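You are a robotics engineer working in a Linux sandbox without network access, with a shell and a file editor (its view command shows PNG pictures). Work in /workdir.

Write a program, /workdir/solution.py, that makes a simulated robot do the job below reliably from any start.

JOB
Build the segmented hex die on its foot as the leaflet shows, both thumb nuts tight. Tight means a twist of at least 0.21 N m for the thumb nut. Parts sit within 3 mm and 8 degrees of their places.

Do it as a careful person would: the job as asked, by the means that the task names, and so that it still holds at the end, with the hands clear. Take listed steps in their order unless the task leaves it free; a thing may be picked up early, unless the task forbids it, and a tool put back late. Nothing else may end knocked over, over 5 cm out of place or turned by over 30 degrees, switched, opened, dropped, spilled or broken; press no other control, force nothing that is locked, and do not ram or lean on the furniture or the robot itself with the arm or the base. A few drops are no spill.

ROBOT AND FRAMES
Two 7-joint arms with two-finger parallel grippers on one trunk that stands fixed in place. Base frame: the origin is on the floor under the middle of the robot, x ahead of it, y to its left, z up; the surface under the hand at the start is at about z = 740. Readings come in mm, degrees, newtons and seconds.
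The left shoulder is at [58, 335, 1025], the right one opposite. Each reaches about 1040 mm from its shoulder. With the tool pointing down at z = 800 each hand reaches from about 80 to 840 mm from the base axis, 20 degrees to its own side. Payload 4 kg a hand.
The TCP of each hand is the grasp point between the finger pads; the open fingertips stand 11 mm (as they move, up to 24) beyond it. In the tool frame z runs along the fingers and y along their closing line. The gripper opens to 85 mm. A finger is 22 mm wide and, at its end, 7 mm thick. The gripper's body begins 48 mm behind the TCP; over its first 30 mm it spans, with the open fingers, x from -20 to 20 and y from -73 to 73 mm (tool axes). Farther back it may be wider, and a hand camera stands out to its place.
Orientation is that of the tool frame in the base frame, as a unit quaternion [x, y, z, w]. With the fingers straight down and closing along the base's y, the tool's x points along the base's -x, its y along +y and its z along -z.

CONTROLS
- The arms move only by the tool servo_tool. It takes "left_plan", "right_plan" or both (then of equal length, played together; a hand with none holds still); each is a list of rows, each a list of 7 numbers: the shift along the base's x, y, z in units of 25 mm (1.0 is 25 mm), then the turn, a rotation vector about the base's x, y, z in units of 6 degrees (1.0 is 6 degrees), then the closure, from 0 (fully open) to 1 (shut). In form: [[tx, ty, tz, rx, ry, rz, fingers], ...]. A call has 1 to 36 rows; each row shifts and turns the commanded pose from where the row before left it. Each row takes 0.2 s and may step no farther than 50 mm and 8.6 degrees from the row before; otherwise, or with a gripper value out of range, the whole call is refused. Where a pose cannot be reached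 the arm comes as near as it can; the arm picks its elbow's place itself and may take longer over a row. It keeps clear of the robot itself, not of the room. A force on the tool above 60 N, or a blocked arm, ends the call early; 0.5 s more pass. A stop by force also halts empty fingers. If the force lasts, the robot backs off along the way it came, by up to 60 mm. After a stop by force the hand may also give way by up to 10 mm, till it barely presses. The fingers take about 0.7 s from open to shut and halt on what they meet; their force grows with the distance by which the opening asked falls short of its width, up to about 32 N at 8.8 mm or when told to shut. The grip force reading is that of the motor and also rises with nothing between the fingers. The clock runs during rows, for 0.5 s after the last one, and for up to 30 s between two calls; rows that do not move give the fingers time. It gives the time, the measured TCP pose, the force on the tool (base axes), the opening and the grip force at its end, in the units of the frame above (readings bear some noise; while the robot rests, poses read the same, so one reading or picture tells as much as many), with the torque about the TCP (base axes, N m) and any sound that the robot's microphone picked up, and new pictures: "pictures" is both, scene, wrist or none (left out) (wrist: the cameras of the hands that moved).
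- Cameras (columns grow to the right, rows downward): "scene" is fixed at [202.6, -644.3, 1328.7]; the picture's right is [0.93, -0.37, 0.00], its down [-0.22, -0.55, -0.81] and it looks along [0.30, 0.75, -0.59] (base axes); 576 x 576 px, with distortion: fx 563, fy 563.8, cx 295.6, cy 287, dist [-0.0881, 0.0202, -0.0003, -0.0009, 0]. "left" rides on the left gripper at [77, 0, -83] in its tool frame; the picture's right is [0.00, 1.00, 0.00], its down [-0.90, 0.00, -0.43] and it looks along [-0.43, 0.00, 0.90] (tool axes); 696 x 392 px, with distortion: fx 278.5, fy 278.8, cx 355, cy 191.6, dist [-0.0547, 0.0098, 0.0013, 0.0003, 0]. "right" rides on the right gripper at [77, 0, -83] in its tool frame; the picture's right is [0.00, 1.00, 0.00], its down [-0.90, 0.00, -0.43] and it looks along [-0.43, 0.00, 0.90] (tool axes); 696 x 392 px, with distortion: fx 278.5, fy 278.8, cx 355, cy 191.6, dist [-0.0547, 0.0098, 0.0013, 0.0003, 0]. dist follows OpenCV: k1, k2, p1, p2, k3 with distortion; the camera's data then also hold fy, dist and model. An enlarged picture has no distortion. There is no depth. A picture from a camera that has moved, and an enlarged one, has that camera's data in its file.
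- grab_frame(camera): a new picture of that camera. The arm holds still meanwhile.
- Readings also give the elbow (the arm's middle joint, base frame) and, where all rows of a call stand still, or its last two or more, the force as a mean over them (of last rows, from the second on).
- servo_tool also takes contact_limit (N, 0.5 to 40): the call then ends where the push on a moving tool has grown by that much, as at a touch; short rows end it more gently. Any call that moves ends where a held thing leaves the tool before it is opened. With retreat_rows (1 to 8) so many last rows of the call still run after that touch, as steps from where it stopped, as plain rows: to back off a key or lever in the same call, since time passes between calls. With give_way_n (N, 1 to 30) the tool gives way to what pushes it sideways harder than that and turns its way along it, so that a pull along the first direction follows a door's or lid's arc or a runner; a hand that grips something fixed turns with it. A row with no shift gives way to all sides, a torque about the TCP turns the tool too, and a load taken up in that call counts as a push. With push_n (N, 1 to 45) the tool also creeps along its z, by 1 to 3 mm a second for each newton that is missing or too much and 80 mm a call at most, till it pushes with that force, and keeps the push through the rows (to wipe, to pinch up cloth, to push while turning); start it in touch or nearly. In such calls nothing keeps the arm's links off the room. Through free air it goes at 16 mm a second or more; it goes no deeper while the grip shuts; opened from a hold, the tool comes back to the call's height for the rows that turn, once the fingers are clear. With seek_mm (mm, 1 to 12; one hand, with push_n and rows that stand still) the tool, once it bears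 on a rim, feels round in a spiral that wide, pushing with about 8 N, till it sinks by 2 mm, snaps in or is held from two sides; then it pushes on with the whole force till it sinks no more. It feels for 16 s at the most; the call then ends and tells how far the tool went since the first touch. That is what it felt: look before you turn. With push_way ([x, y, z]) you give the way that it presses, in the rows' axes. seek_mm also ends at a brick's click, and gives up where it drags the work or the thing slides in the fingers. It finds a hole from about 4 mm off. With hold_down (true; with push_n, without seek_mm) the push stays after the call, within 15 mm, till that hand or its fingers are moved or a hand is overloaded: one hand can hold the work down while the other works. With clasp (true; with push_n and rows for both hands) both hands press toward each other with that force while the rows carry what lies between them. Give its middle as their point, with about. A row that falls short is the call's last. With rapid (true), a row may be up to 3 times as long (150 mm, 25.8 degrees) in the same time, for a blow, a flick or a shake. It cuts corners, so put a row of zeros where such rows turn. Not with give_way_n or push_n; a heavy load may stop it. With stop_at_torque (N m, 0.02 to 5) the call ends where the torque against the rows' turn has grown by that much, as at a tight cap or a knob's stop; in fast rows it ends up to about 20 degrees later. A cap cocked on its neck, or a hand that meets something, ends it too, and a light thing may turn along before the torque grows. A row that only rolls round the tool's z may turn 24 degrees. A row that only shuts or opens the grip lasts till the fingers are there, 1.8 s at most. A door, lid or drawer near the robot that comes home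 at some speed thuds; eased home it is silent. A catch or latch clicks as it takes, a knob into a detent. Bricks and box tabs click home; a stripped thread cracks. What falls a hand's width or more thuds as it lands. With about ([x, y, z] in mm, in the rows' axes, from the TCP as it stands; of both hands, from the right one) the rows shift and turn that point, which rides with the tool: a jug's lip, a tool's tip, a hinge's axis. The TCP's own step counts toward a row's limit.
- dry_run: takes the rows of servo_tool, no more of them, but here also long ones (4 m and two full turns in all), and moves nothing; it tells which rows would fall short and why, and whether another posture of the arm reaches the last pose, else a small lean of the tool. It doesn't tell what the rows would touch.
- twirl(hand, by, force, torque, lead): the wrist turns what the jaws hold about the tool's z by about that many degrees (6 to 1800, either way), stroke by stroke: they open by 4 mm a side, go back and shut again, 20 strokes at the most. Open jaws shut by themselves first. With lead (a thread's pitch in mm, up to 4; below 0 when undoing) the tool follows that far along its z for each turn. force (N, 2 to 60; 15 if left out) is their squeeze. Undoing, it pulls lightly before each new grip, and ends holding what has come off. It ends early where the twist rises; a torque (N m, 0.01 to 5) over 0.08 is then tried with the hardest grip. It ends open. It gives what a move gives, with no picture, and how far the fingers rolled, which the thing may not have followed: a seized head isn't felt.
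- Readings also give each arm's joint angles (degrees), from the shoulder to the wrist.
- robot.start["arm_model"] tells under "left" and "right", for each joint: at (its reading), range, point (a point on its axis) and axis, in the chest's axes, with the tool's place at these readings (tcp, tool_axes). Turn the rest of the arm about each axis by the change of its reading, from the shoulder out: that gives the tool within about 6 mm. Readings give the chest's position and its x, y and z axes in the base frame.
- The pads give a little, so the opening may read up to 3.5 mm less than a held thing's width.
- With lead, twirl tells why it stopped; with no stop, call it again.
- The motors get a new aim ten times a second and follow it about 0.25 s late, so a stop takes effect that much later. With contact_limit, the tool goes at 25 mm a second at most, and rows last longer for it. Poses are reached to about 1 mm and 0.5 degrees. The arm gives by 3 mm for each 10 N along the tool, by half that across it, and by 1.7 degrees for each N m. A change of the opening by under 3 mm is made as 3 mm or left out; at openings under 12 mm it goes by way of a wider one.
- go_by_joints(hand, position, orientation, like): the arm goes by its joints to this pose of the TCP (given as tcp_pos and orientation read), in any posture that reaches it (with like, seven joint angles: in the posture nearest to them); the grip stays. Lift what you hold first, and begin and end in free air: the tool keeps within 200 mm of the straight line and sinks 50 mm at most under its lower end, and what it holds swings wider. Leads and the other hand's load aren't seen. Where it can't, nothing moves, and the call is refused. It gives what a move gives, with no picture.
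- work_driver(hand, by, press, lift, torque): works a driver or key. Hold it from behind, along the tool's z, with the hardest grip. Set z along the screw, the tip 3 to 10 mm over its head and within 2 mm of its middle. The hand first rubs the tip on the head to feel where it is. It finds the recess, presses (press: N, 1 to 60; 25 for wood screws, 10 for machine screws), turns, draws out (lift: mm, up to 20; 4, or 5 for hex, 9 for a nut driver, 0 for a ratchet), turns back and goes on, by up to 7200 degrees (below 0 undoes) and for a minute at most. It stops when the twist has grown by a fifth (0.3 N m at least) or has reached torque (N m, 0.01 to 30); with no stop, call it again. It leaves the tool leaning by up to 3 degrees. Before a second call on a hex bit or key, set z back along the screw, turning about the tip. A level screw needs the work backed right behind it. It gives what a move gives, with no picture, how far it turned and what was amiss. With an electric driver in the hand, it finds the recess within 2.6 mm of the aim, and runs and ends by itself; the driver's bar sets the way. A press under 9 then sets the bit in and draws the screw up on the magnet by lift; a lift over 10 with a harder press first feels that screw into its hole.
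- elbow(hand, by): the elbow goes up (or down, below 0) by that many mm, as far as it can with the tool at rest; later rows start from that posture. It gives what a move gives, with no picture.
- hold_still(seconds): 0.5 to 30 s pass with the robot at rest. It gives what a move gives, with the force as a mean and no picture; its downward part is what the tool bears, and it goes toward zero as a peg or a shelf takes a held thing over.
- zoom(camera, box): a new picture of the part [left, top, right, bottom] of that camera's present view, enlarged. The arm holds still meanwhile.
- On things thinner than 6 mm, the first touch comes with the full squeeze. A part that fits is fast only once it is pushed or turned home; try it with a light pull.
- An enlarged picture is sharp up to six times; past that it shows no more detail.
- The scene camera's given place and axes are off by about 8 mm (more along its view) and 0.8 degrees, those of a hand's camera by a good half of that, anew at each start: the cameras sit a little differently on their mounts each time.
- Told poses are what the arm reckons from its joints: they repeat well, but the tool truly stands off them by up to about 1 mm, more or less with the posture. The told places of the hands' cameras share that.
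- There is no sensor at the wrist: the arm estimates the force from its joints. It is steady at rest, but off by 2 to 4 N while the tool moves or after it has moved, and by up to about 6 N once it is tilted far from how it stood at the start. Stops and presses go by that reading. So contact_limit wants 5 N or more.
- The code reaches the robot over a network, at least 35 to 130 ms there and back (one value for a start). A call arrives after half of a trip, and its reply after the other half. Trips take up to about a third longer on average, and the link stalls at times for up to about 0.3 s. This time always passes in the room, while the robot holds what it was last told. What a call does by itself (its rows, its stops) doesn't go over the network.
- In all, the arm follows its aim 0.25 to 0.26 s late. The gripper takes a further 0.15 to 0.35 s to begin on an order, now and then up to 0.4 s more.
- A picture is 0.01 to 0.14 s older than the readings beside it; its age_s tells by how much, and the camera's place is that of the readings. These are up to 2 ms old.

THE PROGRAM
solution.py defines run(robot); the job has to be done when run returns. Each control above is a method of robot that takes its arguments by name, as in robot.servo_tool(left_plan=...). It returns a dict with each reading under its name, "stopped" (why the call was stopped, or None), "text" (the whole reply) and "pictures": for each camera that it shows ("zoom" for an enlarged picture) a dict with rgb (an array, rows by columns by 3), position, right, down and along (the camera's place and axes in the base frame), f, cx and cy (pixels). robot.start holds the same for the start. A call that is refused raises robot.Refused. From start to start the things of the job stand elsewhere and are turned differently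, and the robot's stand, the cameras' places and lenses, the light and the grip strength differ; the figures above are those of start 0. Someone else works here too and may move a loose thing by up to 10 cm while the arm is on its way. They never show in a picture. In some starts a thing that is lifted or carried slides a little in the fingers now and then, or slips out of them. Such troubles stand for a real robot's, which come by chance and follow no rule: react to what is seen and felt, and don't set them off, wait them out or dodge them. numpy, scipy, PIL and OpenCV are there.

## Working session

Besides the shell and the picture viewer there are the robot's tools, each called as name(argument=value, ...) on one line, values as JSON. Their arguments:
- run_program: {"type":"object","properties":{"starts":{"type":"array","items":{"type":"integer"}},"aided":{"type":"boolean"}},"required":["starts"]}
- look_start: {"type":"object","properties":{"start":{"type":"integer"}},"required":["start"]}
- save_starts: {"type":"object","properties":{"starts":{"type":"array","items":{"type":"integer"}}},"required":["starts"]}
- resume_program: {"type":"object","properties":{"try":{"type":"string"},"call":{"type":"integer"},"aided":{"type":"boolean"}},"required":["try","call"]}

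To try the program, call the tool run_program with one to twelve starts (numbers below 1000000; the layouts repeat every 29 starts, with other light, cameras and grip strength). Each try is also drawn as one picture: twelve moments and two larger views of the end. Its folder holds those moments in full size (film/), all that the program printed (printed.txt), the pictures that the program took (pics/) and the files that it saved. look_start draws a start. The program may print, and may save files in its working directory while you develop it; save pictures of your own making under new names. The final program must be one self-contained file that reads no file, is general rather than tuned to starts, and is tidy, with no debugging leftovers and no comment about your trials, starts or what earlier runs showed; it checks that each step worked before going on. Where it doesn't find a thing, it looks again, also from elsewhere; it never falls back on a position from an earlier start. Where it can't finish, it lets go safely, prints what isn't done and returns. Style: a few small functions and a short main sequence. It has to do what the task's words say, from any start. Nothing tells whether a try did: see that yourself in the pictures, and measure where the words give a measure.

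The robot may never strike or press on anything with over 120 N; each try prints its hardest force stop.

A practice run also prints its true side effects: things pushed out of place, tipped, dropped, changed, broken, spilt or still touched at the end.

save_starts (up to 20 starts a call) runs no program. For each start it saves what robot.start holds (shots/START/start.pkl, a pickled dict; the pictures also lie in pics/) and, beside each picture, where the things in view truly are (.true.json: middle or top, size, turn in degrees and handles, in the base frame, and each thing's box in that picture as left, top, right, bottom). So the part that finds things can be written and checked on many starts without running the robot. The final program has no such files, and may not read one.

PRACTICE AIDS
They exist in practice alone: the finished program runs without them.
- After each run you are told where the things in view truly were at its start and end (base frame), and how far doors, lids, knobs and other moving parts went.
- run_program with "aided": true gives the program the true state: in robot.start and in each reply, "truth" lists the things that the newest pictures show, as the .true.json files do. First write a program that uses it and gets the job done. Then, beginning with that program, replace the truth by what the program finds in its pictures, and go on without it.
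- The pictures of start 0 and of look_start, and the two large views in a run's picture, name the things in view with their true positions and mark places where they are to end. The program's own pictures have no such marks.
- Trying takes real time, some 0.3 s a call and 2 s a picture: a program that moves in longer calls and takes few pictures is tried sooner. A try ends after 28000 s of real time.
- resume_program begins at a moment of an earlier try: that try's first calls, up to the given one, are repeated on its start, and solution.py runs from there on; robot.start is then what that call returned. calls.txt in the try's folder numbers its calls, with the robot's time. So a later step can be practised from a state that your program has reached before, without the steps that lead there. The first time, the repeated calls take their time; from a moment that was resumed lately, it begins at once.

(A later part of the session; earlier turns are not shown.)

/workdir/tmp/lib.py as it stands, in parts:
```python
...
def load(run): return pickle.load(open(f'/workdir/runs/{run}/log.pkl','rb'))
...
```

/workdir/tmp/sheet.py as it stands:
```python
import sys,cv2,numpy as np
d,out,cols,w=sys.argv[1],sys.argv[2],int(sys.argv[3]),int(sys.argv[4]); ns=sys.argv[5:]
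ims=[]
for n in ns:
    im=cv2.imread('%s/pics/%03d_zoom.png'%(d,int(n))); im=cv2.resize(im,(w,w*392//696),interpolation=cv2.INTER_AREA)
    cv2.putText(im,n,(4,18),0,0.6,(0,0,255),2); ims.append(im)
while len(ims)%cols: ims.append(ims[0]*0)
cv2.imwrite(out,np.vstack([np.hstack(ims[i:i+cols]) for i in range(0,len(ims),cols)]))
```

```bash
cd /workdir && wc -l src/*.py && cat src/h_job.py
```

```text
  188 src/a_geom.py
   50 src/b_parts.py
   74 src/bb_parts.py
  205 src/c_see.py
  204 src/d_bench.py
  177 src/e_hand.py
  220 src/f_plan.py
  219 src/g_move.py
  496 src/h_job.py
 1833 total


# ---------------------------------------------------------------- handling the parts

IN_HAND = np.array([3, 0.4, 3, 1, 5, 1.5])


def poses_in_hand(load, gap):
    """Poses that a held part may have come to, by rolling about its axis and tipping about the fingertips."""
    tips = tip_reach(gap) * Z
    for roll in [0] if load.part.round else range(-48, 49, 6):
        rolled = load.pose @ pose(rotation=turn(Z, roll))
        across = moved(rolled, load.part.shape.points)[:, 1]
        if roll == 0 or load.part is P_SEGMENT and -1 < np.ptp(across) - gap < 1.3:
            rolled = shifted(rolled, -tips - Y * (across.max() + across.min()) / 2)
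            yield from (pose(tips, turn(Y, pitch)) @ rolled for pitch in range(-30, 31, 3))


def measure_load(hand):
    """Finds how the held part sits between the fingers, and how well that is seen; gives the picture."""
    load, shape = hand.load, hand.load.part.shape
    picture = hand.view(moved(hand.pose, load.centre + 12 * Z), max(100, 2.2 * shape.radius))
    view, trials, fits = picture.from_tool(), [], []
    view.map_edges(load.centre)
    slides = np.array(list(itertools.product(np.arange(-9, 9.1), [0], np.arange(-6, 15.1, 1.5))))
    for T in poses_in_hand(load, hand.gap):
        scores = sweep(shape, T[:3, :3], T[:3, 3] + slides, [view])
        trials.append((-scores.max(), len(trials), shifted(T, slides[scores.argmax()])))
    for bonus, start in [(1.15, load.pose)] + [(1, trial[2]) for trial in sorted(trials)[:3]]:
        rough = fit(shape, start, [view], IN_HAND, COARSE[3:])
        T, (evidence, share) = polish(shape, rough, [view], IN_HAND, anchor=start)
        fits.append((evidence * bonus, share, T))
    _, load.share, T = max(fits, key=lambda result: result[0])
    note("load", load.share, T[:3, 3] - load.centre, rotvec(T[:3, :3] @ load.pose[:3, :3].T), [f[0] for f in fits], draw=(view, shape, T))  #D
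    if load.share > 0.33:
        load.pose = T
    return picture


def take(bench, thing, move):
    """Picks a thing up, after a last look at it."""
    hand, part, tool = move.hand, thing.part, move.T @ move.G
    out = way_out(tool)
    travel(hand, shifted(tool, 45 * out), bench.obstacles())
    bench.forget(thing)
    hand.jaws(move.width + SPARE_GAP)
    view, hiders = hand.view(thing.centre, max(100, 2.5 * part.shape.radius)), bench.hiders()
    seen = fit(part.shape, thing.pose, [view], np.array([1.5, 1.5, 0.3, 0.5, 0.5, 1]), COARSE[2:], hiders)
    note("last look", support(part.shape, seen, [view], hiders), seen[:3, 3] - thing.centre, draw=(view, part.shape, seen))  #D
    if support(part.shape, seen, [view], hiders)[1] < 0.35:
        raise Trouble(f"the {part.name} is no longer where it was")
    tool = shifted(tool, (seen[:3, 3] - thing.centre) * [1, 1, 0])
    hand.move(shifted(tool, 30 * out))
    hand.shunned.append(tool)
    if hand.feel(tool, 10, 4) > 2.5:
        raise Trouble(f"the fingers met something on their way to the {part.name}")
    if move.floor:
        hand.feel(shifted(hand.aim, -5 * Z))
    hand.jaws(0)
    note("gripped", hand.gap, move.width, hand.pose[:3, 3] - tool[:3, 3], tilt_of(tool), hand.reply[hand.side + "_finger_force"])  #D
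    if not -4.5 < hand.gap - move.width < 2:
        raise Trouble(f"the fingers shut to {hand.gap:.0f} mm on the {part.name}")
    hand.load = Thing(part, shifted(inverse(move.G), (tool[:3, 3] - hand.pose[:3, 3]) @ tool[:3, :3] * [1, 0, 1]))
    hand.move(shifted(hand.aim, 45 * out), 8)
    hand.shunned.pop()
    measure_load(hand)


def let_go(hand, spare=6):
    """Opens the fingers by a little and draws them off the thing between them."""
    hand.load = None
    hand.jaws(hand.gap + spare if hand.gap > EMPTY_GAP else 0)
    hand.line(shifted(hand.aim, 50 * way_out(hand.aim)), 10)


def set_down(bench, hand, downs):
    """Puts the held part on a free place of the board: with one of these sides down or, failing that, as it hangs."""
    load, heights = hand.load, bench.obstacles()
    for down, fall in [(down, 4) for down in downs] + [(load.pose[2, :3], 30)]:
        tool = plan_landing(bench, widened(heights, 2), hand, load.part, inverse(load.pose), down, hand.joints, fall)
        if tool is not None:
            break
    else:
        raise Trouble(f"there is no way to set the {load.part.name} down")
    landed = tool @ load.pose
    travel(hand, shifted(tool, 22 * Z), heights)
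    measure_load(hand)
    if apart(landed, tool @ load.pose)[1] > 3:
        raise Trouble(f"the {load.part.name} has turned in the fingers")
    hand.feel(shifted(tool, -8 * Z), 6, 3)
    note("landed", hand.pose[:3, 3] - tool[:3, 3], landed[:3, 3], tilt_of(tool), down)  #D
    bench.loose.append(Thing(load.part, hand.pose @ load.pose, 100, 1))
    let_go(hand, SPARE_GAP + 2)


def easiest(hand, tools):
    """Of some poses of the tool, the one that the arm takes most easily."""
    def effort(tool):
        joints, strain = hand.posture(tool)
        return strain if joints is None else strain + np.abs(joints - hand.joints).sum() / 300 + tilt_of(tool) / 15

    tool = min(tools, key=effort, default=None)
    if tool is None or effort(tool) == np.inf:
        raise Trouble(f"the {hand.side} hand cannot get there")
    return tool


def over_place(bench, thing, step):
    """Whether a thing stands over the place of a step, about as it should."""
    part, place = PLACES[step][0], bench.place(step)
    return (thing.part is part and np.linalg.norm((thing.centre - place[:3, 3])[:2]) < 3.5
            and min(angle_between(T[:3, 2], Z) if part.round else apart(T, place)[1]
                    for T in part.alike(thing.pose)) < 12)


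def way_to_room(bench, heights, thing):
    """A short shift that takes a thing toward open room, away from what stands about it and the table's edge."""
    stretch, middle = 20 + thing.part.shape.radius / 2, bench.foot[:3, 3]
    from_edge = np.arange(MAP_SIZE[0])[:, None] + MAP_CORNER[0] - middle[0] - TABLE_FRONT
    room = np.minimum(room_over(heights, thing.skin[:, 2].min() + 4), from_edge)
    to_open = np.argwhere(room > 1.2 * stretch) + MAP_CORNER - thing.centre[:2]
    pull = unit(np.r_[to_open[np.linalg.norm(to_open, axis=1).argmin()], 0] + 10 * unit(middle - thing.centre))

    def gain(way):
        spaces = height_at(room, thing.centre + np.outer([stretch / 2, stretch], way))
        return np.minimum(spaces, 1.5 * stretch).sum() + 10 * way @ pull

    return stretch * max((turn(Z, yaw) @ X for yaw in range(0, 360, 20)), key=gain)


def shove(bench, hand, thing):
    """Presses on a thing that no grip can take: home if it is on the die, else to draw it into the open."""
    heights, skin = bench.obstacles(but=thing), thing.skin
    drag = way_to_room(bench, heights, thing)
    crest = skin[skin[:, 2] > skin[:, 2].max() - 1.5]
    top = min(crest, key=lambda point: np.linalg.norm(point - thing.centre - 5 * unit(drag)))
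    tools = [pose(top, turn(Y, lean)) @ upright_tool(tip_reach(0) * Z, yaw)
             for lean in range(-30, 41, 10) for yaw in range(0, 360, 30)]
    tool = easiest(hand, [tool for tool in tools if clearance(heights, shifted(tool, Z), tool_points(0)) > 0
                          and hand.posture(shifted(tool, drag))[0] is not None])
    hand.jaws(0)
    travel(hand, shifted(tool, 30 * Z), bench.obstacles())
    hand.feel(shifted(tool, -8 * Z), 8, 3)
    if not any(over_place(bench, thing, step) for step in bench.steps_left()):
        hand.move(shifted(hand.aim, -4 * Z))
        hand.feel(shifted(hand.aim, drag), 20)
    note("shoved", thing.part.name, thing.centre, drag, tilt_of(tool), hand.pose[:3, 3] - tool[:3, 3])  #D
    bench.forget(thing)
    raise Trouble(f"the {thing.part.name} had to be pushed")


# ---------------------------------------------------------------- building

def line_up(bench, hand, place, over):
    """Holds the part exactly at an offset from its place, by sight; gives the place in the base frame."""
    foot, load = bench.foot, hand.load
    for _ in range(3):
        before, view = load.pose, measure_load(hand)
        if load.share < 0.33:
            raise Trouble(f"the {load.part.name} sits badly in the fingers")
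        hiders = [(load.part.shape, hand.pose @ load.pose)] + bench.hiders()[1:]
        foot = fit(FOOT, foot, [view], np.array([0.7, 0.7, 0.05, 0.02, 0.02, 0.1]), COARSE[4:], hiders, bench.foot)
        note("foot", foot[:3, 3] - bench.foot[:3, 3], apart(foot, bench.foot)[1], support(FOOT, foot, [view], hiders), draw=(view, FOOT, foot))  #D
        hand.move(shifted(foot @ place, over) @ inverse(load.pose))
        if max(apart(before, load.pose)) < 2:
            break
    return foot @ place


def lower_into(bench, hand, step):
    """Brings the held part over its place and lowers it as far as the fingers can go; gives its seat."""
    part = hand.load.part
    tool = easiest(hand, build_poses(part, bench.place(step), inverse(hand.load.pose)))
    place = inverse(bench.foot) @ tool @ hand.load.pose
    outward = tool[:3, :3] @ hand.load.pose[:3, 0] * (part is P_SEGMENT)
    entry = max([part.entry] + [thing.skin[:, 2].max() - bench.foot[2, 3] for thing in bench.built.values()])
    over = (entry + 7 + part.half - place[2, 3]) * Z
    travel(hand, shifted(tool, over + 3 * outward), bench.obstacles())
    for aside in np.outer([3, 5, 7], outward):
        seat = line_up(bench, hand, place, over + aside)
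        tool = seat @ inverse(hand.load.pose)
        halfway = shifted(tool, (part.fall + 3) * Z)
        if part is not P_SEGMENT or hand.feel(shifted(halfway, aside), 8, 4) < 2 and hand.feel(halfway, 8, 1) < 2:
            hand.feel(shifted(tool, -3 * Z), 7, 2)
        note("lowered", part.name, hand.pose[:3, 3] - tool[:3, 3], "tips", hand.pose[2, 3] - tip_reach(hand.gap) - bench.foot[2, 3])  #D
        if hand.pose[2, 3] - tool[2, 3] < part.fall + 2.2:
            return seat
        hand.move(raised(hand.aim, tool[2, 3] + over[2]), 6)
    raise Trouble(f"the {part.name} does not go into its place")


def drop_in(hand, seat):
    """Lets a segment slide the last bit between its neighbours; the fingers shut over it once it has."""
    width, hand.load = hand.gap, None
    for nudge in (-0.6, 1.2, -0.6):
        hand.jaws(width + 3.2)
        hand.move(raised(hand.aim, seat[2, 3] + P_SEGMENT.half + 0.7 + tip_reach(width)))
        hand.jaws(0)
        note("dropped in", hand.gap)  #D
        if hand.gap < EMPTY_GAP:
            return
        hand.move(shifted(hand.aim, nudge * seat[:3, 0]))


def build_in(bench, hand, step):
    """Puts the held part into its place; a nut is run down its stud."""
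    part, seat = hand.load.part, lower_into(bench, hand, step)
    rise = (hand.pose @ hand.load.pose)[2, 3] - seat[2, 3]
    if part is P_NUT:
        run_down(hand, seat[:3, 3], rise)
    elif part is P_SEGMENT and rise > 2:
        drop_in(hand, seat)
    let_go(hand, 3.2 if part is P_SEGMENT else 6)


NUT_WIDTH, NUT_TWIST = 27.4, 0.21
STROKE, STROKE_LEAD = 288, 1.0
TIGHTENING = 220


def over_nut(centre, yaw):
    return upright_tool(centre + (P_NUT.tips[0] + tip_reach(NUT_WIDTH)) * Z, yaw)


def stroke(hand, centre, sink=0, **options):
    """Takes a new hold of a nut and turns it on by one stroke; tells why that was stopped, if it was."""
    hand.load = None
    hand.jaws(NUT_WIDTH + SPARE_GAP)
    tool = over_nut(centre, heading(-hand.aim[:, 0]))
    if max(apart(tool, hand.aim)) > 0.2:
        hand.move(tool)
    for _ in range(2):
        if hand.joints[6] * hand.sign > -100:
            hand.roll(-140 - hand.joints[6] * hand.sign)
    hand.jaws(0)
    if abs(hand.gap - NUT_WIDTH) > 3:
        raise Trouble("the thumb nut is not between the fingers")
    return hand.roll(STROKE, sink, **options)


def run_down(hand, seat, rise):
    """Turns a nut down its stud, from this high over its seat."""
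    for count in range(round(rise / STROKE_LEAD)):
        stroke(hand, seat + (rise - count * STROKE_LEAD) * Z, STROKE_LEAD)


def tighten(hand, seat):
    """Turns a seated nut on till the wrist has felt the twist asked for.

    Each stroke that slips over the knurl draws it a little tighter, so a weaker grip makes more of them.
    """
    stroke(hand, seat)
    for _ in range(round(TIGHTENING / max(hand.squeeze, 15)) - 2):
        stroke(hand, seat)
    if not any("torque" in (stroke(hand, seat, stop_at_torque=NUT_TWIST) or "") for _ in range(4)):
        raise Trouble("the thumb nut does not get tight")


def turn_on(bench, hand, step, nut):
    """Goes on with a nut that is on its stud, its middle at a point."""
    seat = bench.place(step)[:3, 3]
    tool = easiest(hand, [over_nut(nut, yaw) for yaw in range(0, 360, 30)])
    hand.jaws(NUT_WIDTH + SPARE_GAP)
    travel(hand, shifted(tool, 35 * Z), bench.obstacles())
    if hand.feel(tool, 10, 4) > 2.5:
        raise Trouble("the fingers met something on their way to the thumb nut")
    bench.tightened.discard(step)
    if nut[2] - seat[2] > 1.2:
        run_down(hand, np.r_[nut[:2], seat[2]], nut[2] - seat[2])
    else:
        tighten(hand, np.r_[nut[:2], seat[2]])
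        bench.tightened.add(step)
    let_go(hand)


NEAR_PLACE = np.array([2, 2, 2, 4, 4, 4.0])
ASKEW = [turn(turn(Z, way) @ X, lean) @ turn(Z, yaw)
         for lean in (5, 11) for way in angles(360, 330 / lean) for yaw in (-9, 0, 9)]


def sighting(bench, views, step, starts):
    """The best fit of a step's part, begun at some poses near its place."""
    part, hiders = PLACES[step][0], bench.hiders(but=bench.built.get(step))
    fits = [fit(part.shape, start, views, NEAR_PLACE, COARSE, hiders) for start in starts]
    return max((Thing(part, T, *support(part.shape, T, views, hiders)) for T in fits), key=lambda thing: thing.evidence)


def sits_right(bench, thing, step):
    rise = abs(thing.centre[2] - bench.place(step)[2, 3])
    low = rise < 1.6 and step in bench.tightened if thing.part is P_NUT else rise < 2.2
    return thing.share > 0.38 and low and over_place(bench, thing, step)


def held_up(bench, views, step):
    """The best fit of a step's part that may have stuck over its place, upright or askew."""
    part, place = PLACES[step][0], bench.place(step)
    rises = range(-2, part.entry + 12 - round(PLACES[step][1][2, 3] - part.half), 2)
    thing, trials = sighting(bench, views, step, [shifted(place, rise * Z) for rise in rises]), []
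    if thing.share > 0.48 or sits_right(bench, thing, step):
        return thing
    grid = place[:3, 3] + np.array(list(itertools.product(range(-4, 5), range(-4, 5), (-1, 1))))
    for view in views:
        view.map_edges(place[:3, 3])
    for rise, rotation in itertools.product(rises[::2], ASKEW @ place[:3, :3]):
        scores = sweep(part.shape, rotation, grid + rise * Z, views)
        trials.append((-scores.max(), len(trials), pose(grid[scores.argmax()] + rise * Z, rotation)))
    askew = sighting(bench, views, step, [trial[2] for trial in sorted(trials)[:8]])
    return askew if askew.share > 0.48 else thing


def inspect(bench, hand, step):
    """Looks whether the part of a step sits in its place, and the bar still does once it is in.

    A segment may have come to any of the six places.
    """
    views = close_views(hand, bench, bench.place(step)[:3, 3])
    note("foot seen", support(FOOT, bench.foot, views, bench.hiders()[1:]))  #D
    if support(FOOT, bench.foot, views, bench.hiders()[1:])[1] < 0.22:
        raise Lost("the foot is not in its place")
    others = [k for k, (part, _) in enumerate(PLACES)
              if k != step and (part is PLACES[step][0] is P_SEGMENT or part is P_BAR and k in bench.built)]
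    for k in [step] + others:
        thing = sighting(bench, views, k, [bench.place(k)])
        if not sits_right(bench, thing, k) and (k == step or k in bench.built):
            thing = held_up(bench, views, k)
        note("sits" if sits_right(bench, thing, k) else "SITS NOT", k, thing.part.name, thing.share, thing.centre - bench.place(k)[:3, 3], apart(thing.pose, bench.place(k))[1], **(dict(draw=(views[-1], thing.part.shape, thing.pose)) if k == step else {}))  #D
        bench.built.pop(k, None)
        if sits_right(bench, thing, k):
            bench.forget(thing)
            bench.built[k] = Thing(thing.part, bench.place(k))
        elif thing.share > 0.48 and bench.has_room(thing):
            bench.forget(thing)
            bench.loose.append(thing)


# ---------------------------------------------------------------- the job

MOST_TRIES = 42


def at_work(hands):
    return min(hands, key=lambda hand: abs(hand.pose[1, 3]))


def look_around(bench, hand, point, part):
    """Looks afresh at the things about a point, and for a part that may have fallen there."""
    point = np.r_[point[:2], bench.foot[2, 3] - 15]
    views = close_views(hand, bench, point, 240)
    bench.identify(views, point, (3, 3))
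    if bench.misses(part) or np.linalg.norm(point - bench.foot[:3, 3]) < 40:
        bench.identify(views, point, (3, 3), part)
    note("around", point, [(t.part.name[-3:], t.share, np.round(t.centre).astype(int), round(angle_between(t.pose[:3, 2], Z))) for t in bench.loose if np.linalg.norm(t.centre-point)<170])  #D


def on_foot(bench, thing):
    return height_at(bench.ground, thing.centre) > bench.foot[2, 3] - 1


def bother(bench, thing, hand):
    """Ranks things: those in the way on the foot come first, then the upright, well seen and near ones."""
    distance = np.linalg.norm(thing.centre - hand.pose[:3, 3])
    return distance / 1000 - abs(thing.pose[2, 2]) - thing.share - 3 * on_foot(bench, thing)


def nearer_hand(hands, point):
    hand = at_work(hands)
    return hand if point[1] * hand.sign > -60 else hand.other


def candidates(bench, hands, part):
    """The loose things of a kind, one after the other, each just seen from near by."""
    passed = []
    for _ in range(12):
        things = [thing for thing in bench.likely(part)
                  if sum(np.linalg.norm(thing.centre - other) < 10 for other in passed) < 2]
        if not things:
            return
        point = min(things, key=lambda thing: bother(bench, thing, at_work(hands))).centre
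        hand = nearer_hand(hands, point)
        found = bench.identify(close_views(hand, bench, point), point, (1, 1))
        found = [thing for thing in found if thing.part is part and np.linalg.norm(thing.centre - point) < 35]
        passed += [point] + [thing.centre for thing in found]
        if not found:
            note("gone", part.name, point)  #D
            look_around(bench, hand, point, part)
        yield from found


def choose(bench, hands, step):
    """A thing for a step and the way to take it, which is None if there is none."""
    part = PLACES[step][0]
    for search in ((), (0, None), (100, None), (0, part), (100, part)):
        if search:
            survey(bench, hands, *search)
            if bench.misses(part):
                look_around(bench, at_work(hands), bench.foot[:3, 3], part)
        blocked = []
        for thing in candidates(bench, hands, part):
            hand = nearer_hand(hands, thing.centre)
            move = plan_move(bench, [hand, hand.other], thing, bench.place(step))
            note("close", thing.part.name, thing.share, thing.centre, -thing.pose[2, :3], move and (move.hand.side, move.cost, move.downs, move.floor))  #D
            if move or on_foot(bench, thing):
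                return thing, move
            if thing.share > 0.5:
                blocked.append(thing)
        if blocked:
            return max(blocked, key=lambda thing: thing.evidence), None
    raise Lost(f"no {part.name} is to be seen")


def nut_on_stud(bench, step):
    highest = bench.place(step)[2, 3] + P_NUT.fall + 3
    return next((nut for nut in bench.likely(P_NUT) if over_place(bench, nut, step) and nut.centre[2] < highest), None)


def advance(bench, hands, step):
    """Moves one part: into its place or, if it lies badly for that, into a better pose."""
    nut = nut_on_stud(bench, step)
    if nut:
        turn_on(bench, at_work(hands), step, nut.centre)
        return inspect(bench, at_work(hands), step)
    thing, move = choose(bench, hands, step)
    if nut_on_stud(bench, step):
        return None
    if not move:
        return shove(bench, nearer_hand(hands, thing.centre), thing)
    take(bench, thing, move)
    if move.downs:
        return set_down(bench, move.hand, move.downs)
    build_in(bench, move.hand, step)
    inspect(bench, move.hand, step)
    if step not in bench.built and not nut_on_stud(bench, step):
        raise Trouble(f"the {thing.part.name} does not sit in its place")


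def recover(bench, hands, step):
    """Empties the hands and looks afresh at the place where the trouble was, and at the die if that is near."""
    hand, part, die = at_work(hands), PLACES[step][0], bench.foot[:3, 3]
    point = moved(hand.pose, 25 * Z)
    distance = np.linalg.norm((point - die)[:2])
    if hand.load:
        measure_load(hand)
        set_down(bench, hand, [-Z, Z] if hand.load.part.flips else [-Z])
    elif point[2] < die[2] + STUD_TOP + 5:
        let_go(hand)
    if distance < 150:
        count = len(bench.built)
        inspect(bench, hand, step)
        if len(bench.built) > count or nut_on_stud(bench, step):
            return
        look_around(bench, hand, die, part)
    if distance > 60:
        look_around(bench, hand, point, part)


def assemble(bench, hands):
    """Works through the leaflet's steps, till all are done or one has been tried too often."""
    tries, action = collections.Counter(), advance
    while bench.steps_left() and tries[bench.steps_left()[0]] < MOST_TRIES:
        step = bench.steps_left()[0]
        step = snapshot(bench, hands, step, action)  #D
        tries[step] += 1
        try:
            action(bench, hands, step)
            action = advance
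        except Trouble as trouble:
            print(f"Trying again: {trouble}.")
            note("TROUBLE", trouble)  #D
            tries[step] += MOST_TRIES // 3 * isinstance(trouble, Lost)
            action = recover


def finish(bench, hands):
    """Puts down what is still held, takes the hands away and tells what is not done."""
    heights = bench.obstacles() if bench else np.full(MAP_SIZE, TABLE_HEIGHT + 270, np.float32)
    for hand in sorted(hands, key=lambda hand: abs(hand.pose[1, 3])):
        with contextlib.suppress(Trouble):
            if hand.load:
                set_down(bench, hand, [-Z])
        with contextlib.suppress(Trouble):
            if hand.load:
                hand.feel(shifted(hand.aim, (TABLE_HEIGHT - hand.pose[2, 3]) * Z), 6, 10)
            if hand.pose[2, 3] < TABLE_HEIGHT + 150:
                let_go(hand)
            park(hand, heights)
    left = [PLACES[step][0].name for step in (bench.steps_left() if bench else range(len(PLACES)))]
    print("Not done: " + ", ".join(left) + "." if left else "The die is built and both thumb nuts are tight.")


def run(robot):
    hands = [Hand(robot, "right"), Hand(robot, "left")]
    hands[0].other, hands[1].other = hands[::-1]
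    bench = restored(hands) or explore(hands)  #D
    if bench:
        assemble(bench, hands)
    finish(bench, hands)
```

```bash
cd /workdir && python - <<'E'
import json,glob,re,numpy as np
calls=[l.split() for l in open('runs/035_start103/calls.txt')]
z=[c for c in calls if c[-1]=='zoom']
fs=sorted(glob.glob('runs/035_start103/pics/*_zoom.json'),key=lambda f:int(re.findall(r'(\d+)_zoom',f)[0]))
print(len(z),len(fs))
for c,f in zip(z,fs):
    if 440<float(c[1])<700:
        j=json.load(open(f)); print(c[0],c[1],f.split('/')[-1],np.round(j['position']),np.round(j['along'],2),round(j['f']))
E
```

```text
451 451
191 442.2 224_zoom.json [ 398. -242. 1003.] [-0.22 -0.37 -0.9 ] 710
194 448.6 227_zoom.json [ 303. -255.  930.] [ 0.31 -0.29 -0.9 ] 671
199 454.8 233_zoom.json [ 303. -255.  929.] [ 0.31 -0.29 -0.9 ] 550
201 458.4 235_zoom.json [330. -21. 943.] [ 0.42  0.   -0.91] 547
212 472.8 246_zoom.json [ 333.    2. 1019.] [ 0.41 -0.15 -0.9 ] 709
214 478.7 249_zoom.json [ 443.   44. 1019.] [-0.21 -0.38 -0.9 ] 709
216 481.2 251_zoom.json [266.   0. 980.] [-0.07 -0.42 -0.9 ] 710
218 487.1 253_zoom.json [177. -76. 979.] [ 0.43  0.   -0.9 ] 709
226 505.6 262_zoom.json [136. -75. 863.] [ 0.71  0.01 -0.7 ] 621
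232 512.9 268_zoom.json [137. -75. 863.] [ 0.71  0.01 -0.7 ] 541
254 563.0 305_zoom.json [ 213.  -44. 1049.] [ 0.22  0.37 -0.9 ] 451
256 568.9 307_zoom.json [ 192.   72. 1048.] [ 0.33 -0.28 -0.9 ] 449
258 587.9 309_zoom.json [ 286.   33. 1002.] [ 0.4  -0.15 -0.9 ] 704
260 594.9 312_zoom.json [ 371.  -68. 1002.] [-0.08  0.43 -0.9 ] 708
262 596.8 314_zoom.json [ 371.  -69. 1048.] [-0.08  0.43 -0.9 ] 451
264 602.7 316_zoom.json [ 281.    8. 1048.] [ 0.43 -0.   -0.9 ] 449
266 621.5 318_zoom.json [ 274.   11. 1199.] [ 0.43 -0.   -0.9 ] 586
267 621.6 319_zoom.json [ 274.   11. 1199.] [ 0.43 -0.   -0.9 ] 743
270 627.3 323_zoom.json [ 274.  271. 1198.] [ 0.43 -0.   -0.9 ] 588
271 627.4 324_zoom.json [ 274.  271. 1198.] [ 0.43 -0.   -0.9 ] 741
274 637.9 327_zoom.json [ 534.  159. 1199.] [-0.43  0.   -0.9 ] 752
275 638.0 328_zoom.json [ 534.  159. 1199.] [-0.43  0.   -0.9 ] 600
280 653.3 333_zoom.json [ 275.  -90. 1199.] [ 0.43 -0.01 -0.9 ] 593
281 653.4 334_zoom.json [ 275.  -90. 1199.] [ 0.43 -0.   -0.9 ] 748
284 658.5 337_zoom.json [ 275. -351. 1199.] [ 0.43 -0.   -0.9 ] 592
285 658.6 338_zoom.json [ 275. -351. 1199.] [ 0.43 -0.   -0.9 ] 742
288 668.8 342_zoom.json [ 535. -241. 1199.] [-0.43  0.   -0.9 ] 758
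289 668.9 343_zoom.json [ 535. -241. 1199.] [-0.43  0.   -0.9 ] 599
291 695.1 345_zoom.json [636. -26. 986.] [-0.41 -0.15 -0.9 ] 709
```

```bash
cd /workdir && cat src/g_move.py src/e_hand.py
```

```text
# ---------------------------------------------------------------- getting about

def raised(T, height):
    return shifted(T, Z * max(0, height - T[2, 3]))


def joint_path(hand, joints):
    """The poses that the tool passes on its way to these joint angles."""
    count = int(np.abs(joints - hand.joints).max() / 2) + 3
    return [hand.chain(between)[0] for between in np.linspace(hand.joints, joints, count)]


def glide(hand, goal, heights):
    """Carries a load to a pose, everywhere as low as the things under its way allow; tells whether it could."""
    joints = hand.posture(goal)[0]
    if joints is None:
        return False
    path = [hand.aim, *joint_path(hand, joints)[1:-1], goal]
    heights, points, index = widened(heights, 10), hand.outline(), np.arange(len(path))
    needs = np.array([T[2, 3] + 12 - clearance(heights, T, points) for T in path])
    needs = np.maximum(needs, min(hand.aim[2, 3], goal[2, 3]))
    needs[[0, -1]] = np.maximum(needs[[0, -1]], [hand.aim[2, 3], goal[2, 3]])
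    levels = (needs - 12 * np.maximum(np.abs(index - index[:, None]) - 2, 0)).max(1)
    path = [shifted(T, (level - T[2, 3]) * Z) for T, level in zip(path, levels)]
    via = path[:1]
    for T, after in itertools.pairwise(path[1:]):
        if (np.array(apart(via[-1], after)) > [35, 7]).any():
            via.append(T)
    return not hand.line(goal, 35, via + path[-1:])


def swing(hand, goal, heights):
    """Takes a hand to a pose in free air, over the obstacles but no higher than needed; tells whether it could."""
    heights, lowest = widened(heights, 10), min(hand.pose[2, 3], goal[2, 3])
    for lift in (0, 35, 70, 110, 160, 220, 300):
        end = raised(goal, lowest + lift)
        joints = hand.posture(end)[0]
        if joints is None:
            continue
        if hand.pose[2, 3] < lowest + lift - 5:
            hand.line(raised(hand.aim, lowest + lift))
        points, path = hand.outline(), joint_path(hand, joints)
        margins = [12 + min(apart(T, path[0])[0], apart(T, path[-1])[0], 200) / 5 for T in path]
        if all(clearance(heights, T, points) > margin for T, margin in zip(path, margins)) and hand.jump(end, joints):
            if end[2, 3] > goal[2, 3]:
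                hand.move(goal)
            return True
    return False


def go(hand, goal, heights):
    """Takes a hand to a pose, if need be by way of an easy one."""
    easy = upright_tool([430, 230 * hand.sign, 1060], 20 * hand.sign)
    if hand.load and glide(hand, goal, heights) or swing(hand, goal, heights):
        return
    if not ((swing(hand, easy, heights) or glide(hand, easy, heights)) and swing(hand, goal, heights)):
        hand.shunned.append(goal)
        raise Trouble(f"the {hand.side} hand finds no clear way")


def park(hand, heights):
    aside = upright_tool([380, 600 * hand.sign, 1080], 60 * hand.sign)
    if apart(aside, hand.pose)[0] > 30:
        go(hand, aside, heights)


def travel(hand, goal, heights):
    park(hand.other, heights)
    go(hand, goal, heights)


DETOURS = (0, 0), (40, 0), (80, 0), (40, 60), (80, 100), (160, 40)


def close_views(hand, bench, point, span=130):
    """Two near pictures of a place, from different sides; if need be from farther in and from higher up."""
    heights, stands, views = bench.obstacles(), [], []
    inward = unit(np.array([bench.foot[0, 3], 80 * hand.sign, point[2]]) - point)
    for (nudge, rise), yaw in itertools.product(DETOURS, range(0, 360, 20)):
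        tool = upright_tool(point + nudge * inward + (85 + span / 2 + rise) * Z, yaw)
        (joints, strain), (_, down, ahead) = hand.posture(tool), moved(inverse(tool @ hand.mount), point)
        if joints is not None and abs(down) < 0.55 * ahead and clearance(heights, tool, tool_points(FULL_GAP)) > 20:
            stands.append((strain + (nudge + rise) / 20, joints, tool))
    while stands and len(views) < 2:
        tool = min(stands, key=lambda stand: stand[0] + np.abs(stand[1] - hand.joints).sum() / 300)[2]
        travel(hand, tool, heights)
        hand.jaws(FULL_GAP)
        views.append(hand.view(point, span))
        ray, least = views[0].eye - point, 7000 / (130 + span)
        stands = [stand for stand in stands if angle_between(moved(stand[2], hand.mount[:3, 3]) - point, ray) > least]
    return views


# ---------------------------------------------------------------- learning the scene

TABLE_HEIGHT = 740
FREE = np.array([12, 12, 12, 3, 3, 5.0])


def wide_view(hand):
    return hand.view(moved(hand.pose, 300 * Z), 2000)


def find_foot(hands):
    """The foot's rough pose, with its x to the robot's right."""
    floor = np.full(MAP_SIZE, TABLE_HEIGHT + 270, np.float32)
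    for aside in (None, 0, 150, 300):
        for hand in hands:
            if aside is not None:
                travel(hand, upright_tool([420, aside * hand.sign, 1080], 0), floor)
            foot = locate(P_FOOT, TABLE_HEIGHT + BOARD_Z - TABLE_Z, [wide_view(hand)],
                          np.array([500, 0, TABLE_HEIGHT - TABLE_Z]), (7, 11), [10, 10, 10, 1, 1, 5])
            if foot.share > 0.48:
                along = foot.pose[:3, 0] * -np.sign(foot.pose[1, 0])
                return pose(foot.centre, aligning(X, along * [1, 1, 0]))
    raise Trouble("the foot is nowhere to be seen")


def hand_eye(sights, foot):
    """The camera's mount and the foot's pose that best explain some (view, pose seen) pairs."""
    def unpack(x):
        return NOMINAL_MOUNT @ twist(x[:6]), foot @ twist([x[6], x[7], 0, 0, 0, x[8]]), x[9]

    def residuals(x):
        (mount, flat, rise), errors = unpack(x), [x[:6] / [5, 5, 10, 0.01, 0.01, 0.01]]
        for view, seen in sights:
            local = view.back @ seen
            expected = inverse(view.tool @ mount) @ shifted(flat, rise * Z)
            gap, ray = expected[:3, 3] - local[:3, 3], unit(local[:3, 3])
            errors += [(gap - 0.8 * ray * (gap @ ray)) * 1400 / np.linalg.norm(local[:3, 3]),
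                       rotvec(expected[:3, :3] @ local[:3, :3].T) / 0.15]
        return np.concatenate(errors)

    solution = least_squares(residuals, np.zeros(10), loss="soft_l1", x_scale=[1, 1, 1, .01, .01, .01, 1, 1, .01, 1])
    mount, flat, rise = unpack(solution.x)
    return mount, shifted(flat, rise * Z)


def calibrate(hand, foot):
    """Finds how a hand's camera sits, by looking at the foot and touching it; gives the foot's pose."""
    heights, sights = Bench(foot).fixed, []
    for aside, rise, yaw in ((90, 220, 20), (-90, 220, 20), (-90, 220, 200), (90, 220, 200),
                             (0, 115, 260), (0, 115, 140), (0, 115, 20)):
        tool = upright_tool(foot[:3, 3] + [0, aside * hand.sign, rise], yaw * hand.sign)
        if hand.posture(tool)[0] is None:
            continue
        travel(hand, tool, heights)
        hand.jaws(FULL_GAP)
        view = hand.view(foot[:3, 3] + 15 * Z, 170)
        rough = locate(P_FOOT, foot[2, 3] + BOARD_Z, [view], foot[:3, 3], (1, 1), [10, 10, 10, 2, 2, 5]).pose
        if rough is not None:
            rough = min((rough, rough @ pose(rotation=turn(Z, 180))), key=lambda T: apart(T, foot)[1])
            seen, (_, share) = polish(FOOT, rough, [view], FREE)
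            sights += [(view, seen)] * bool(share > 0.45)
    if len(sights) < 4:
        raise Trouble(f"the {hand.side} camera does not show the foot well")
    mount, foot = hand_eye(sights, foot)
    hand.jaws(0)
    tips_on_top = upright_tool(foot[:3, 3] + tip_reach(0) * Z, 20 * hand.sign)
    hand.move(shifted(tips_on_top, 25 * Z))
    if hand.feel(shifted(tips_on_top, -25 * Z)) < 3:
        raise Trouble("the foot is not where it was seen")
    error = hand.pose[2, 3] - tips_on_top[2, 3]
    hand.mount = shifted(mount, -error * Z)
    hand.move(shifted(tips_on_top, 100 * Z))
    return shifted(foot, error * Z)


def find_leaflet(bench, hand):
    """Marks the leaflet as an obstacle."""
    middle, views = bench.foot[:3, 3], []
    for aside in (100, -100, 0):
        tool = upright_tool(middle + [-60, aside * hand.sign, 320], 20 * hand.sign)
        if hand.posture(tool)[0] is not None:
            travel(hand, tool, bench.fixed)
            views.append(wide_view(hand))
        if len(views) > 1:
            leaflet = locate(P_LEAFLET, middle[2] + TABLE_Z + 5, views, middle + [270, 0, 100], (3, 7),
                             [10, 10, 2, 1, 1, 5])
            note("leaflet", leaflet.share, leaflet.pose is not None and leaflet.centre)  #D
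            if leaflet.share > 0.5:
                return bench.stand_leaflet(leaflet.pose)


def survey(bench, hands, spread=0, fallen=None):
    """Looks for the loose parts from three sides with each hand; `spread` widens the search."""
    middle, views = bench.foot[:3, 3], []
    for hand in sorted(hands, key=lambda hand: abs(hand.pose[1, 3])):
        for ahead, aside, yaw in ((-53, 50, 0), (-53, 310, 0), (53, 200, 180)):
            stands = [upright_tool(middle + [ahead + nudge, (aside + spread) * hand.sign, rise], yaw * hand.sign)
                      for rise in (340, 300) for nudge in (0, -60, 60)]
            tool = next((tool for tool in stands if hand.posture(tool)[0] is not None), None)
            if tool is not None:
                travel(hand, tool, bench.obstacles())
                hand.jaws(FULL_GAP)
                views += [hand.view(middle + [x, (175 + spread) * hand.sign, -15], 250 + spread / 2)
                          for x in (-100 - spread / 4, 100 + spread / 4)]
    bench.identify(views, middle - 20 * Z, (6 + spread // 70, 11 + spread // 30), fallen)
    note("survey", [(t.part.name[-3:], t.share, np.round(t.centre).astype(int)) for t in bench.loose])  #D


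def explore(hands):
    """Calibrates both hands on the foot and maps the bench; gives None if that fails again and again."""
    for _ in range(3):
        try:
            foot = calibrate(hands[0], find_foot(hands))
            offset = foot[:3, 3] - calibrate(hands[1], foot)[:3, 3]
            hands[1].bias, hands[1].aim = hands[1].bias + offset, shifted(hands[1].aim, offset)
            bench = Bench(foot)
            find_leaflet(bench, hands[1])
            survey(bench, hands)
            if any(map(bench.misses, PARTS)):
                survey(bench, hands, 30)
            return bench
        except Trouble as trouble:
            print(f"Looking again: {trouble}.")
    return None


# ---------------------------------------------------------------- the arms

UPPER_ARM, FOREARM, WRIST = 420.8, 314.3, 309.5
DOWN = np.diag([-1.0, 1.0, -1.0])
TOOL_AT_ZERO = np.diag([-1.0, -1.0, 1.0])
FULL_GAP, EMPTY_GAP = 85, 4
MOST_ROWS, LONGEST_LEG = 36, 50


class Trouble(Exception):
    """A step did not go as meant."""


class Lost(Trouble):
    """A part is nowhere to be found."""


class Hand:
    def __init__(self, robot, side):
        self.robot, self.side, self.sign = robot, side, 1 if side == "left" else -1
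        model = robot.start["arm_model"][side]
        self.chest = pose(robot.start["chest position"], np.array(robot.start["chest axes"]).T)
        self.shoulder = np.array(model["point"][1])
        self.limits = np.array(model["range"])
        self.signs = np.array([-self.sign, 1, self.sign, 1, self.sign, 1, self.sign])
        self.mount, self.bias, self.closure = NOMINAL_MOUNT, np.zeros(3), 0.0
        self.lens, self.load, self.other = robot.start["pictures"][side], None, None
        self.weights, self.offsets, self.shunned = np.diag([0.002] * 3 + [0.04] * 3), np.zeros(6), []
        self.read(robot.start)
        self.aim = self.pose

    def read(self, reply):
        self.reply, key = reply, self.side + "_"
        self.pose = pose(self.bias + reply[key + "tcp_pos"], Rotation.from_quat(reply[key + "orientation"]).as_matrix())
        self.gap, self.squeeze = reply[key + "finger_gap"], reply[key + "finger_force"]
        self.joints = np.array(reply[key + "joint angles"])

    def call(self, control, goal, **arguments):
        """Runs a control that should bring the tool to a goal; tells why it was stopped, if it was."""
        try:
            self.read(getattr(self.robot, control)(**arguments))
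        except self.robot.Refused as refusal:
            return f"refused, {refusal}"
        stopped = self.reply["stopped"] or ("out of reach" if "out of reach" in self.reply["text"] else None)
        self.aim = self.pose if stopped else goal
        if stopped == "out of reach":
            self.shunned.append(goal)
        if stopped and "left the tool" in stopped:
            self.read(self.robot.hold_still(seconds=1.5))
        if self.load and self.gap < self.load.part.slimmest - 6:
            name, self.load = self.load.part.name, None
            raise Trouble(f"the {name} has left the fingers")
        return stopped

    def chain(self, joints):
        """The tool's pose, the elbow and the wrist at these joint angles."""
        q = joints * self.signs
        upper = turn(Z, q[0]) @ turn(Y, q[1])
        lower = upper @ turn(Z, q[2]) @ turn(Y, q[3])
        tool = lower @ turn(Z, q[4]) @ turn(Y, q[5]) @ turn(Z, q[6]) @ TOOL_AT_ZERO
        elbow = self.shoulder + UPPER_ARM * upper[:, 2]
        wrist = elbow + FOREARM * lower[:, 2]
        return self.chest @ pose(wrist + WRIST * tool[:, 2], tool), *moved(self.chest, [elbow, wrist])

    def posture(self, T, swivels=(15, 0, 30, -15, 45, -30, 60)):
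        """The easiest joint angles that reach a pose and their strain, or None and infinity.

        The arm keeps away from the other shoulder, and poses near those that have failed count as strained.
        """
        failures = sum((np.abs(T - failed)[:3] < [0.3, 0.3, 0.3, 40]).all() for failed in self.shunned)
        T = inverse(self.chest) @ T
        span = T[:3, 3] - WRIST * T[:3, 2] - self.shoulder
        length, axis = np.linalg.norm(span), unit(span)
        best, least = None, np.inf
        if not 270 < length < UPPER_ARM + FOREARM - 8:
            return best, least
        along = (length ** 2 + UPPER_ARM ** 2 - FOREARM ** 2) / (2 * length)
        for swivel in swivels:
            out = turn(axis, -self.sign * swivel) @ unit(Z - axis * axis[2])
            elbow = axis * along + out * np.sqrt(UPPER_ARM ** 2 - along ** 2)
            q, frame = [], np.eye(3)
            for limb in (elbow, span - elbow, T[:3, 2]):
                q += [heading(limb @ frame), angle_between(limb, frame[:, 2])]
                frame = frame @ turn(Z, q[-2]) @ turn(Y, q[-1])
            roll = frame.T @ T[:3, :3] @ TOOL_AT_ZERO
            joints = np.r_[q, heading(roll[:, 0])] * self.signs
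            room = np.minimum(joints - self.limits[:, 0], self.limits[:, 1] - joints).min()
            strain = abs(swivel - 15) / 60 + max(0, 25 - room) / 8 + max(0, 25 - q[5]) / 8 + 4 * failures
            limbs = self.shoulder + [elbow, (elbow + span) / 2, span, span + WRIST / 2 * T[:3, 2]]
            spacing = np.linalg.norm((limbs - self.other.shoulder)[:, :2], axis=1).min()
            if room > 7 and spacing > 220 and strain < least:
                best, least = joints, strain
        return best, least

    def line(self, T, step=25, via=(), **options):
        """Moves straight to a pose, or by way of some others; tells why it was stopped, if it was."""
        rows = []
        for start, end in itertools.pairwise([self.aim, *via, T]):
            shift, rotation = end[:3, 3] - start[:3, 3], rotvec(end[:3, :3] @ start[:3, :3].T)
            count = int(np.ceil(max(np.linalg.norm(shift) / step, np.linalg.norm(rotation) / 7, 0.1)))
            rows += [[*map(float, shift / count / 25), *map(float, rotation / count / 6), self.closure]] * count
        for first in range(0, len(rows), MOST_ROWS):
            stopped = self.call("servo_tool", T, **{self.side + "_plan": rows[first:first + MOST_ROWS]}, **options)
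            if stopped:
                return stopped
        return None

    def move(self, T, step=25):
        """Moves straight through free air."""
        stopped = self.line(T, step)
        if stopped:
            raise Trouble(f"the {self.side} hand was stopped: {stopped}")

    def feel(self, T, limit=6, step=2):
        """Moves gently toward a pose, till it meets something; tells how far it fell short."""
        way = unit(T[:3, 3] - self.aim[:3, 3])
        if "row's line" in (self.line(T, step, contact_limit=limit) or ""):
            self.aim = shifted(T, way * (way @ (self.pose[:3, 3] - T[:3, 3])))
        return apart(T, self.pose)[0]

    def roll(self, degrees, sink=0, **options):
        """Turns the tool about its own z and moves along it; tells why it was stopped, if it was."""
        count, axis = int(np.ceil(abs(degrees) / 24)), self.aim[:3, 2]
        row = [*map(float, axis * sink / count / 25), *map(float, axis * degrees / count / 6), self.closure]
        return self.call("servo_tool", self.aim @ pose(sink * Z, turn(Z, degrees)),
                         **{self.side + "_plan": [row] * count}, **options)

    def jump(self, T, joints):
        """Goes to a pose by the joints, in legs too short for a detour; tells whether the arm found a way."""
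        legs = np.linspace(self.joints, joints, int(np.abs(joints - self.joints)[:6].max() / LONGEST_LEG) + 2)[1:]
        for like, goal in zip(legs, [self.chain(like)[0] for like in legs[:-1]] + [T]):
            stopped = self.call("go_by_joints", goal, hand=self.side, position=(goal[:3, 3] - self.bias).tolist(),
                                orientation=Rotation.from_matrix(goal[:3, :3]).as_quat().tolist(), like=like.tolist())
            if stopped and stopped.startswith("refused"):
                return False
            if stopped:
                raise Trouble(f"the {self.side} arm was stopped: {stopped}")
        return True

    def jaws(self, gap):
        closure = float(np.clip(1 - gap / FULL_GAP, 0, 1))
        if closure != self.closure:
            self.closure = closure
            self.line(self.aim)

    def outline(self):
        """Points all over the hand and what it holds, in the tool's frame."""
        points = tool_points(round(self.gap))
        return np.r_[points, self.load.skin] if self.load else points

    def view(self, point, span):
        """An enlarged picture about a point, `span` mm high there."""
        lens, seen = self.lens, moved(inverse(self.pose @ self.mount), point)
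        size = np.array(lens["rgb"].shape[1::-1])
        half = size / 2 * np.clip(lens["f"] * span / seen[2] / size[1], 1 / 6, 1)
        middle = np.clip(seen[:2] / seen[2] * lens["f"] + [lens["cx"], lens["cy"]], half, size - half)
        box = np.round(np.r_[middle - half, middle + half]).astype(int).tolist()
        picture = self.robot.zoom(camera=self.side, box=box)["pictures"]["zoom"]
        return View(picture, self.tool_in(picture), self.mount, self.gap)

    def tool_in(self, picture):
        """The tool's pose by a picture's data, which are finer than the readings but stand off them a little.

        That offset has one part fixed to the tool and one fixed to the base; both are fitted to all pictures so far.
        """
        axes = np.array([picture["right"], picture["down"], picture["along"]]).T
        rotation = Rotation.from_matrix(axes @ CAMERA_AXES.T).as_matrix()
        told, ways = self.bias + picture["position"] - rotation @ NOMINAL_MOUNT[:3, 3], np.c_[rotation, np.eye(3)]
        self.weights += ways.T @ ways
        self.offsets += ways.T @ (self.pose[:3, 3] - told)
        return pose(told + ways @ np.linalg.solve(self.weights, self.offsets), rotation)


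def upright_tool(position, yaw):
    return pose(position, turn(Z, yaw) @ DOWN)
```

```bash
cd /workdir && python tmp/sheet.py runs/035_start103 tmp/s103.png 3 560 251 253 262 268 305 307
```

```text
(no output)
```

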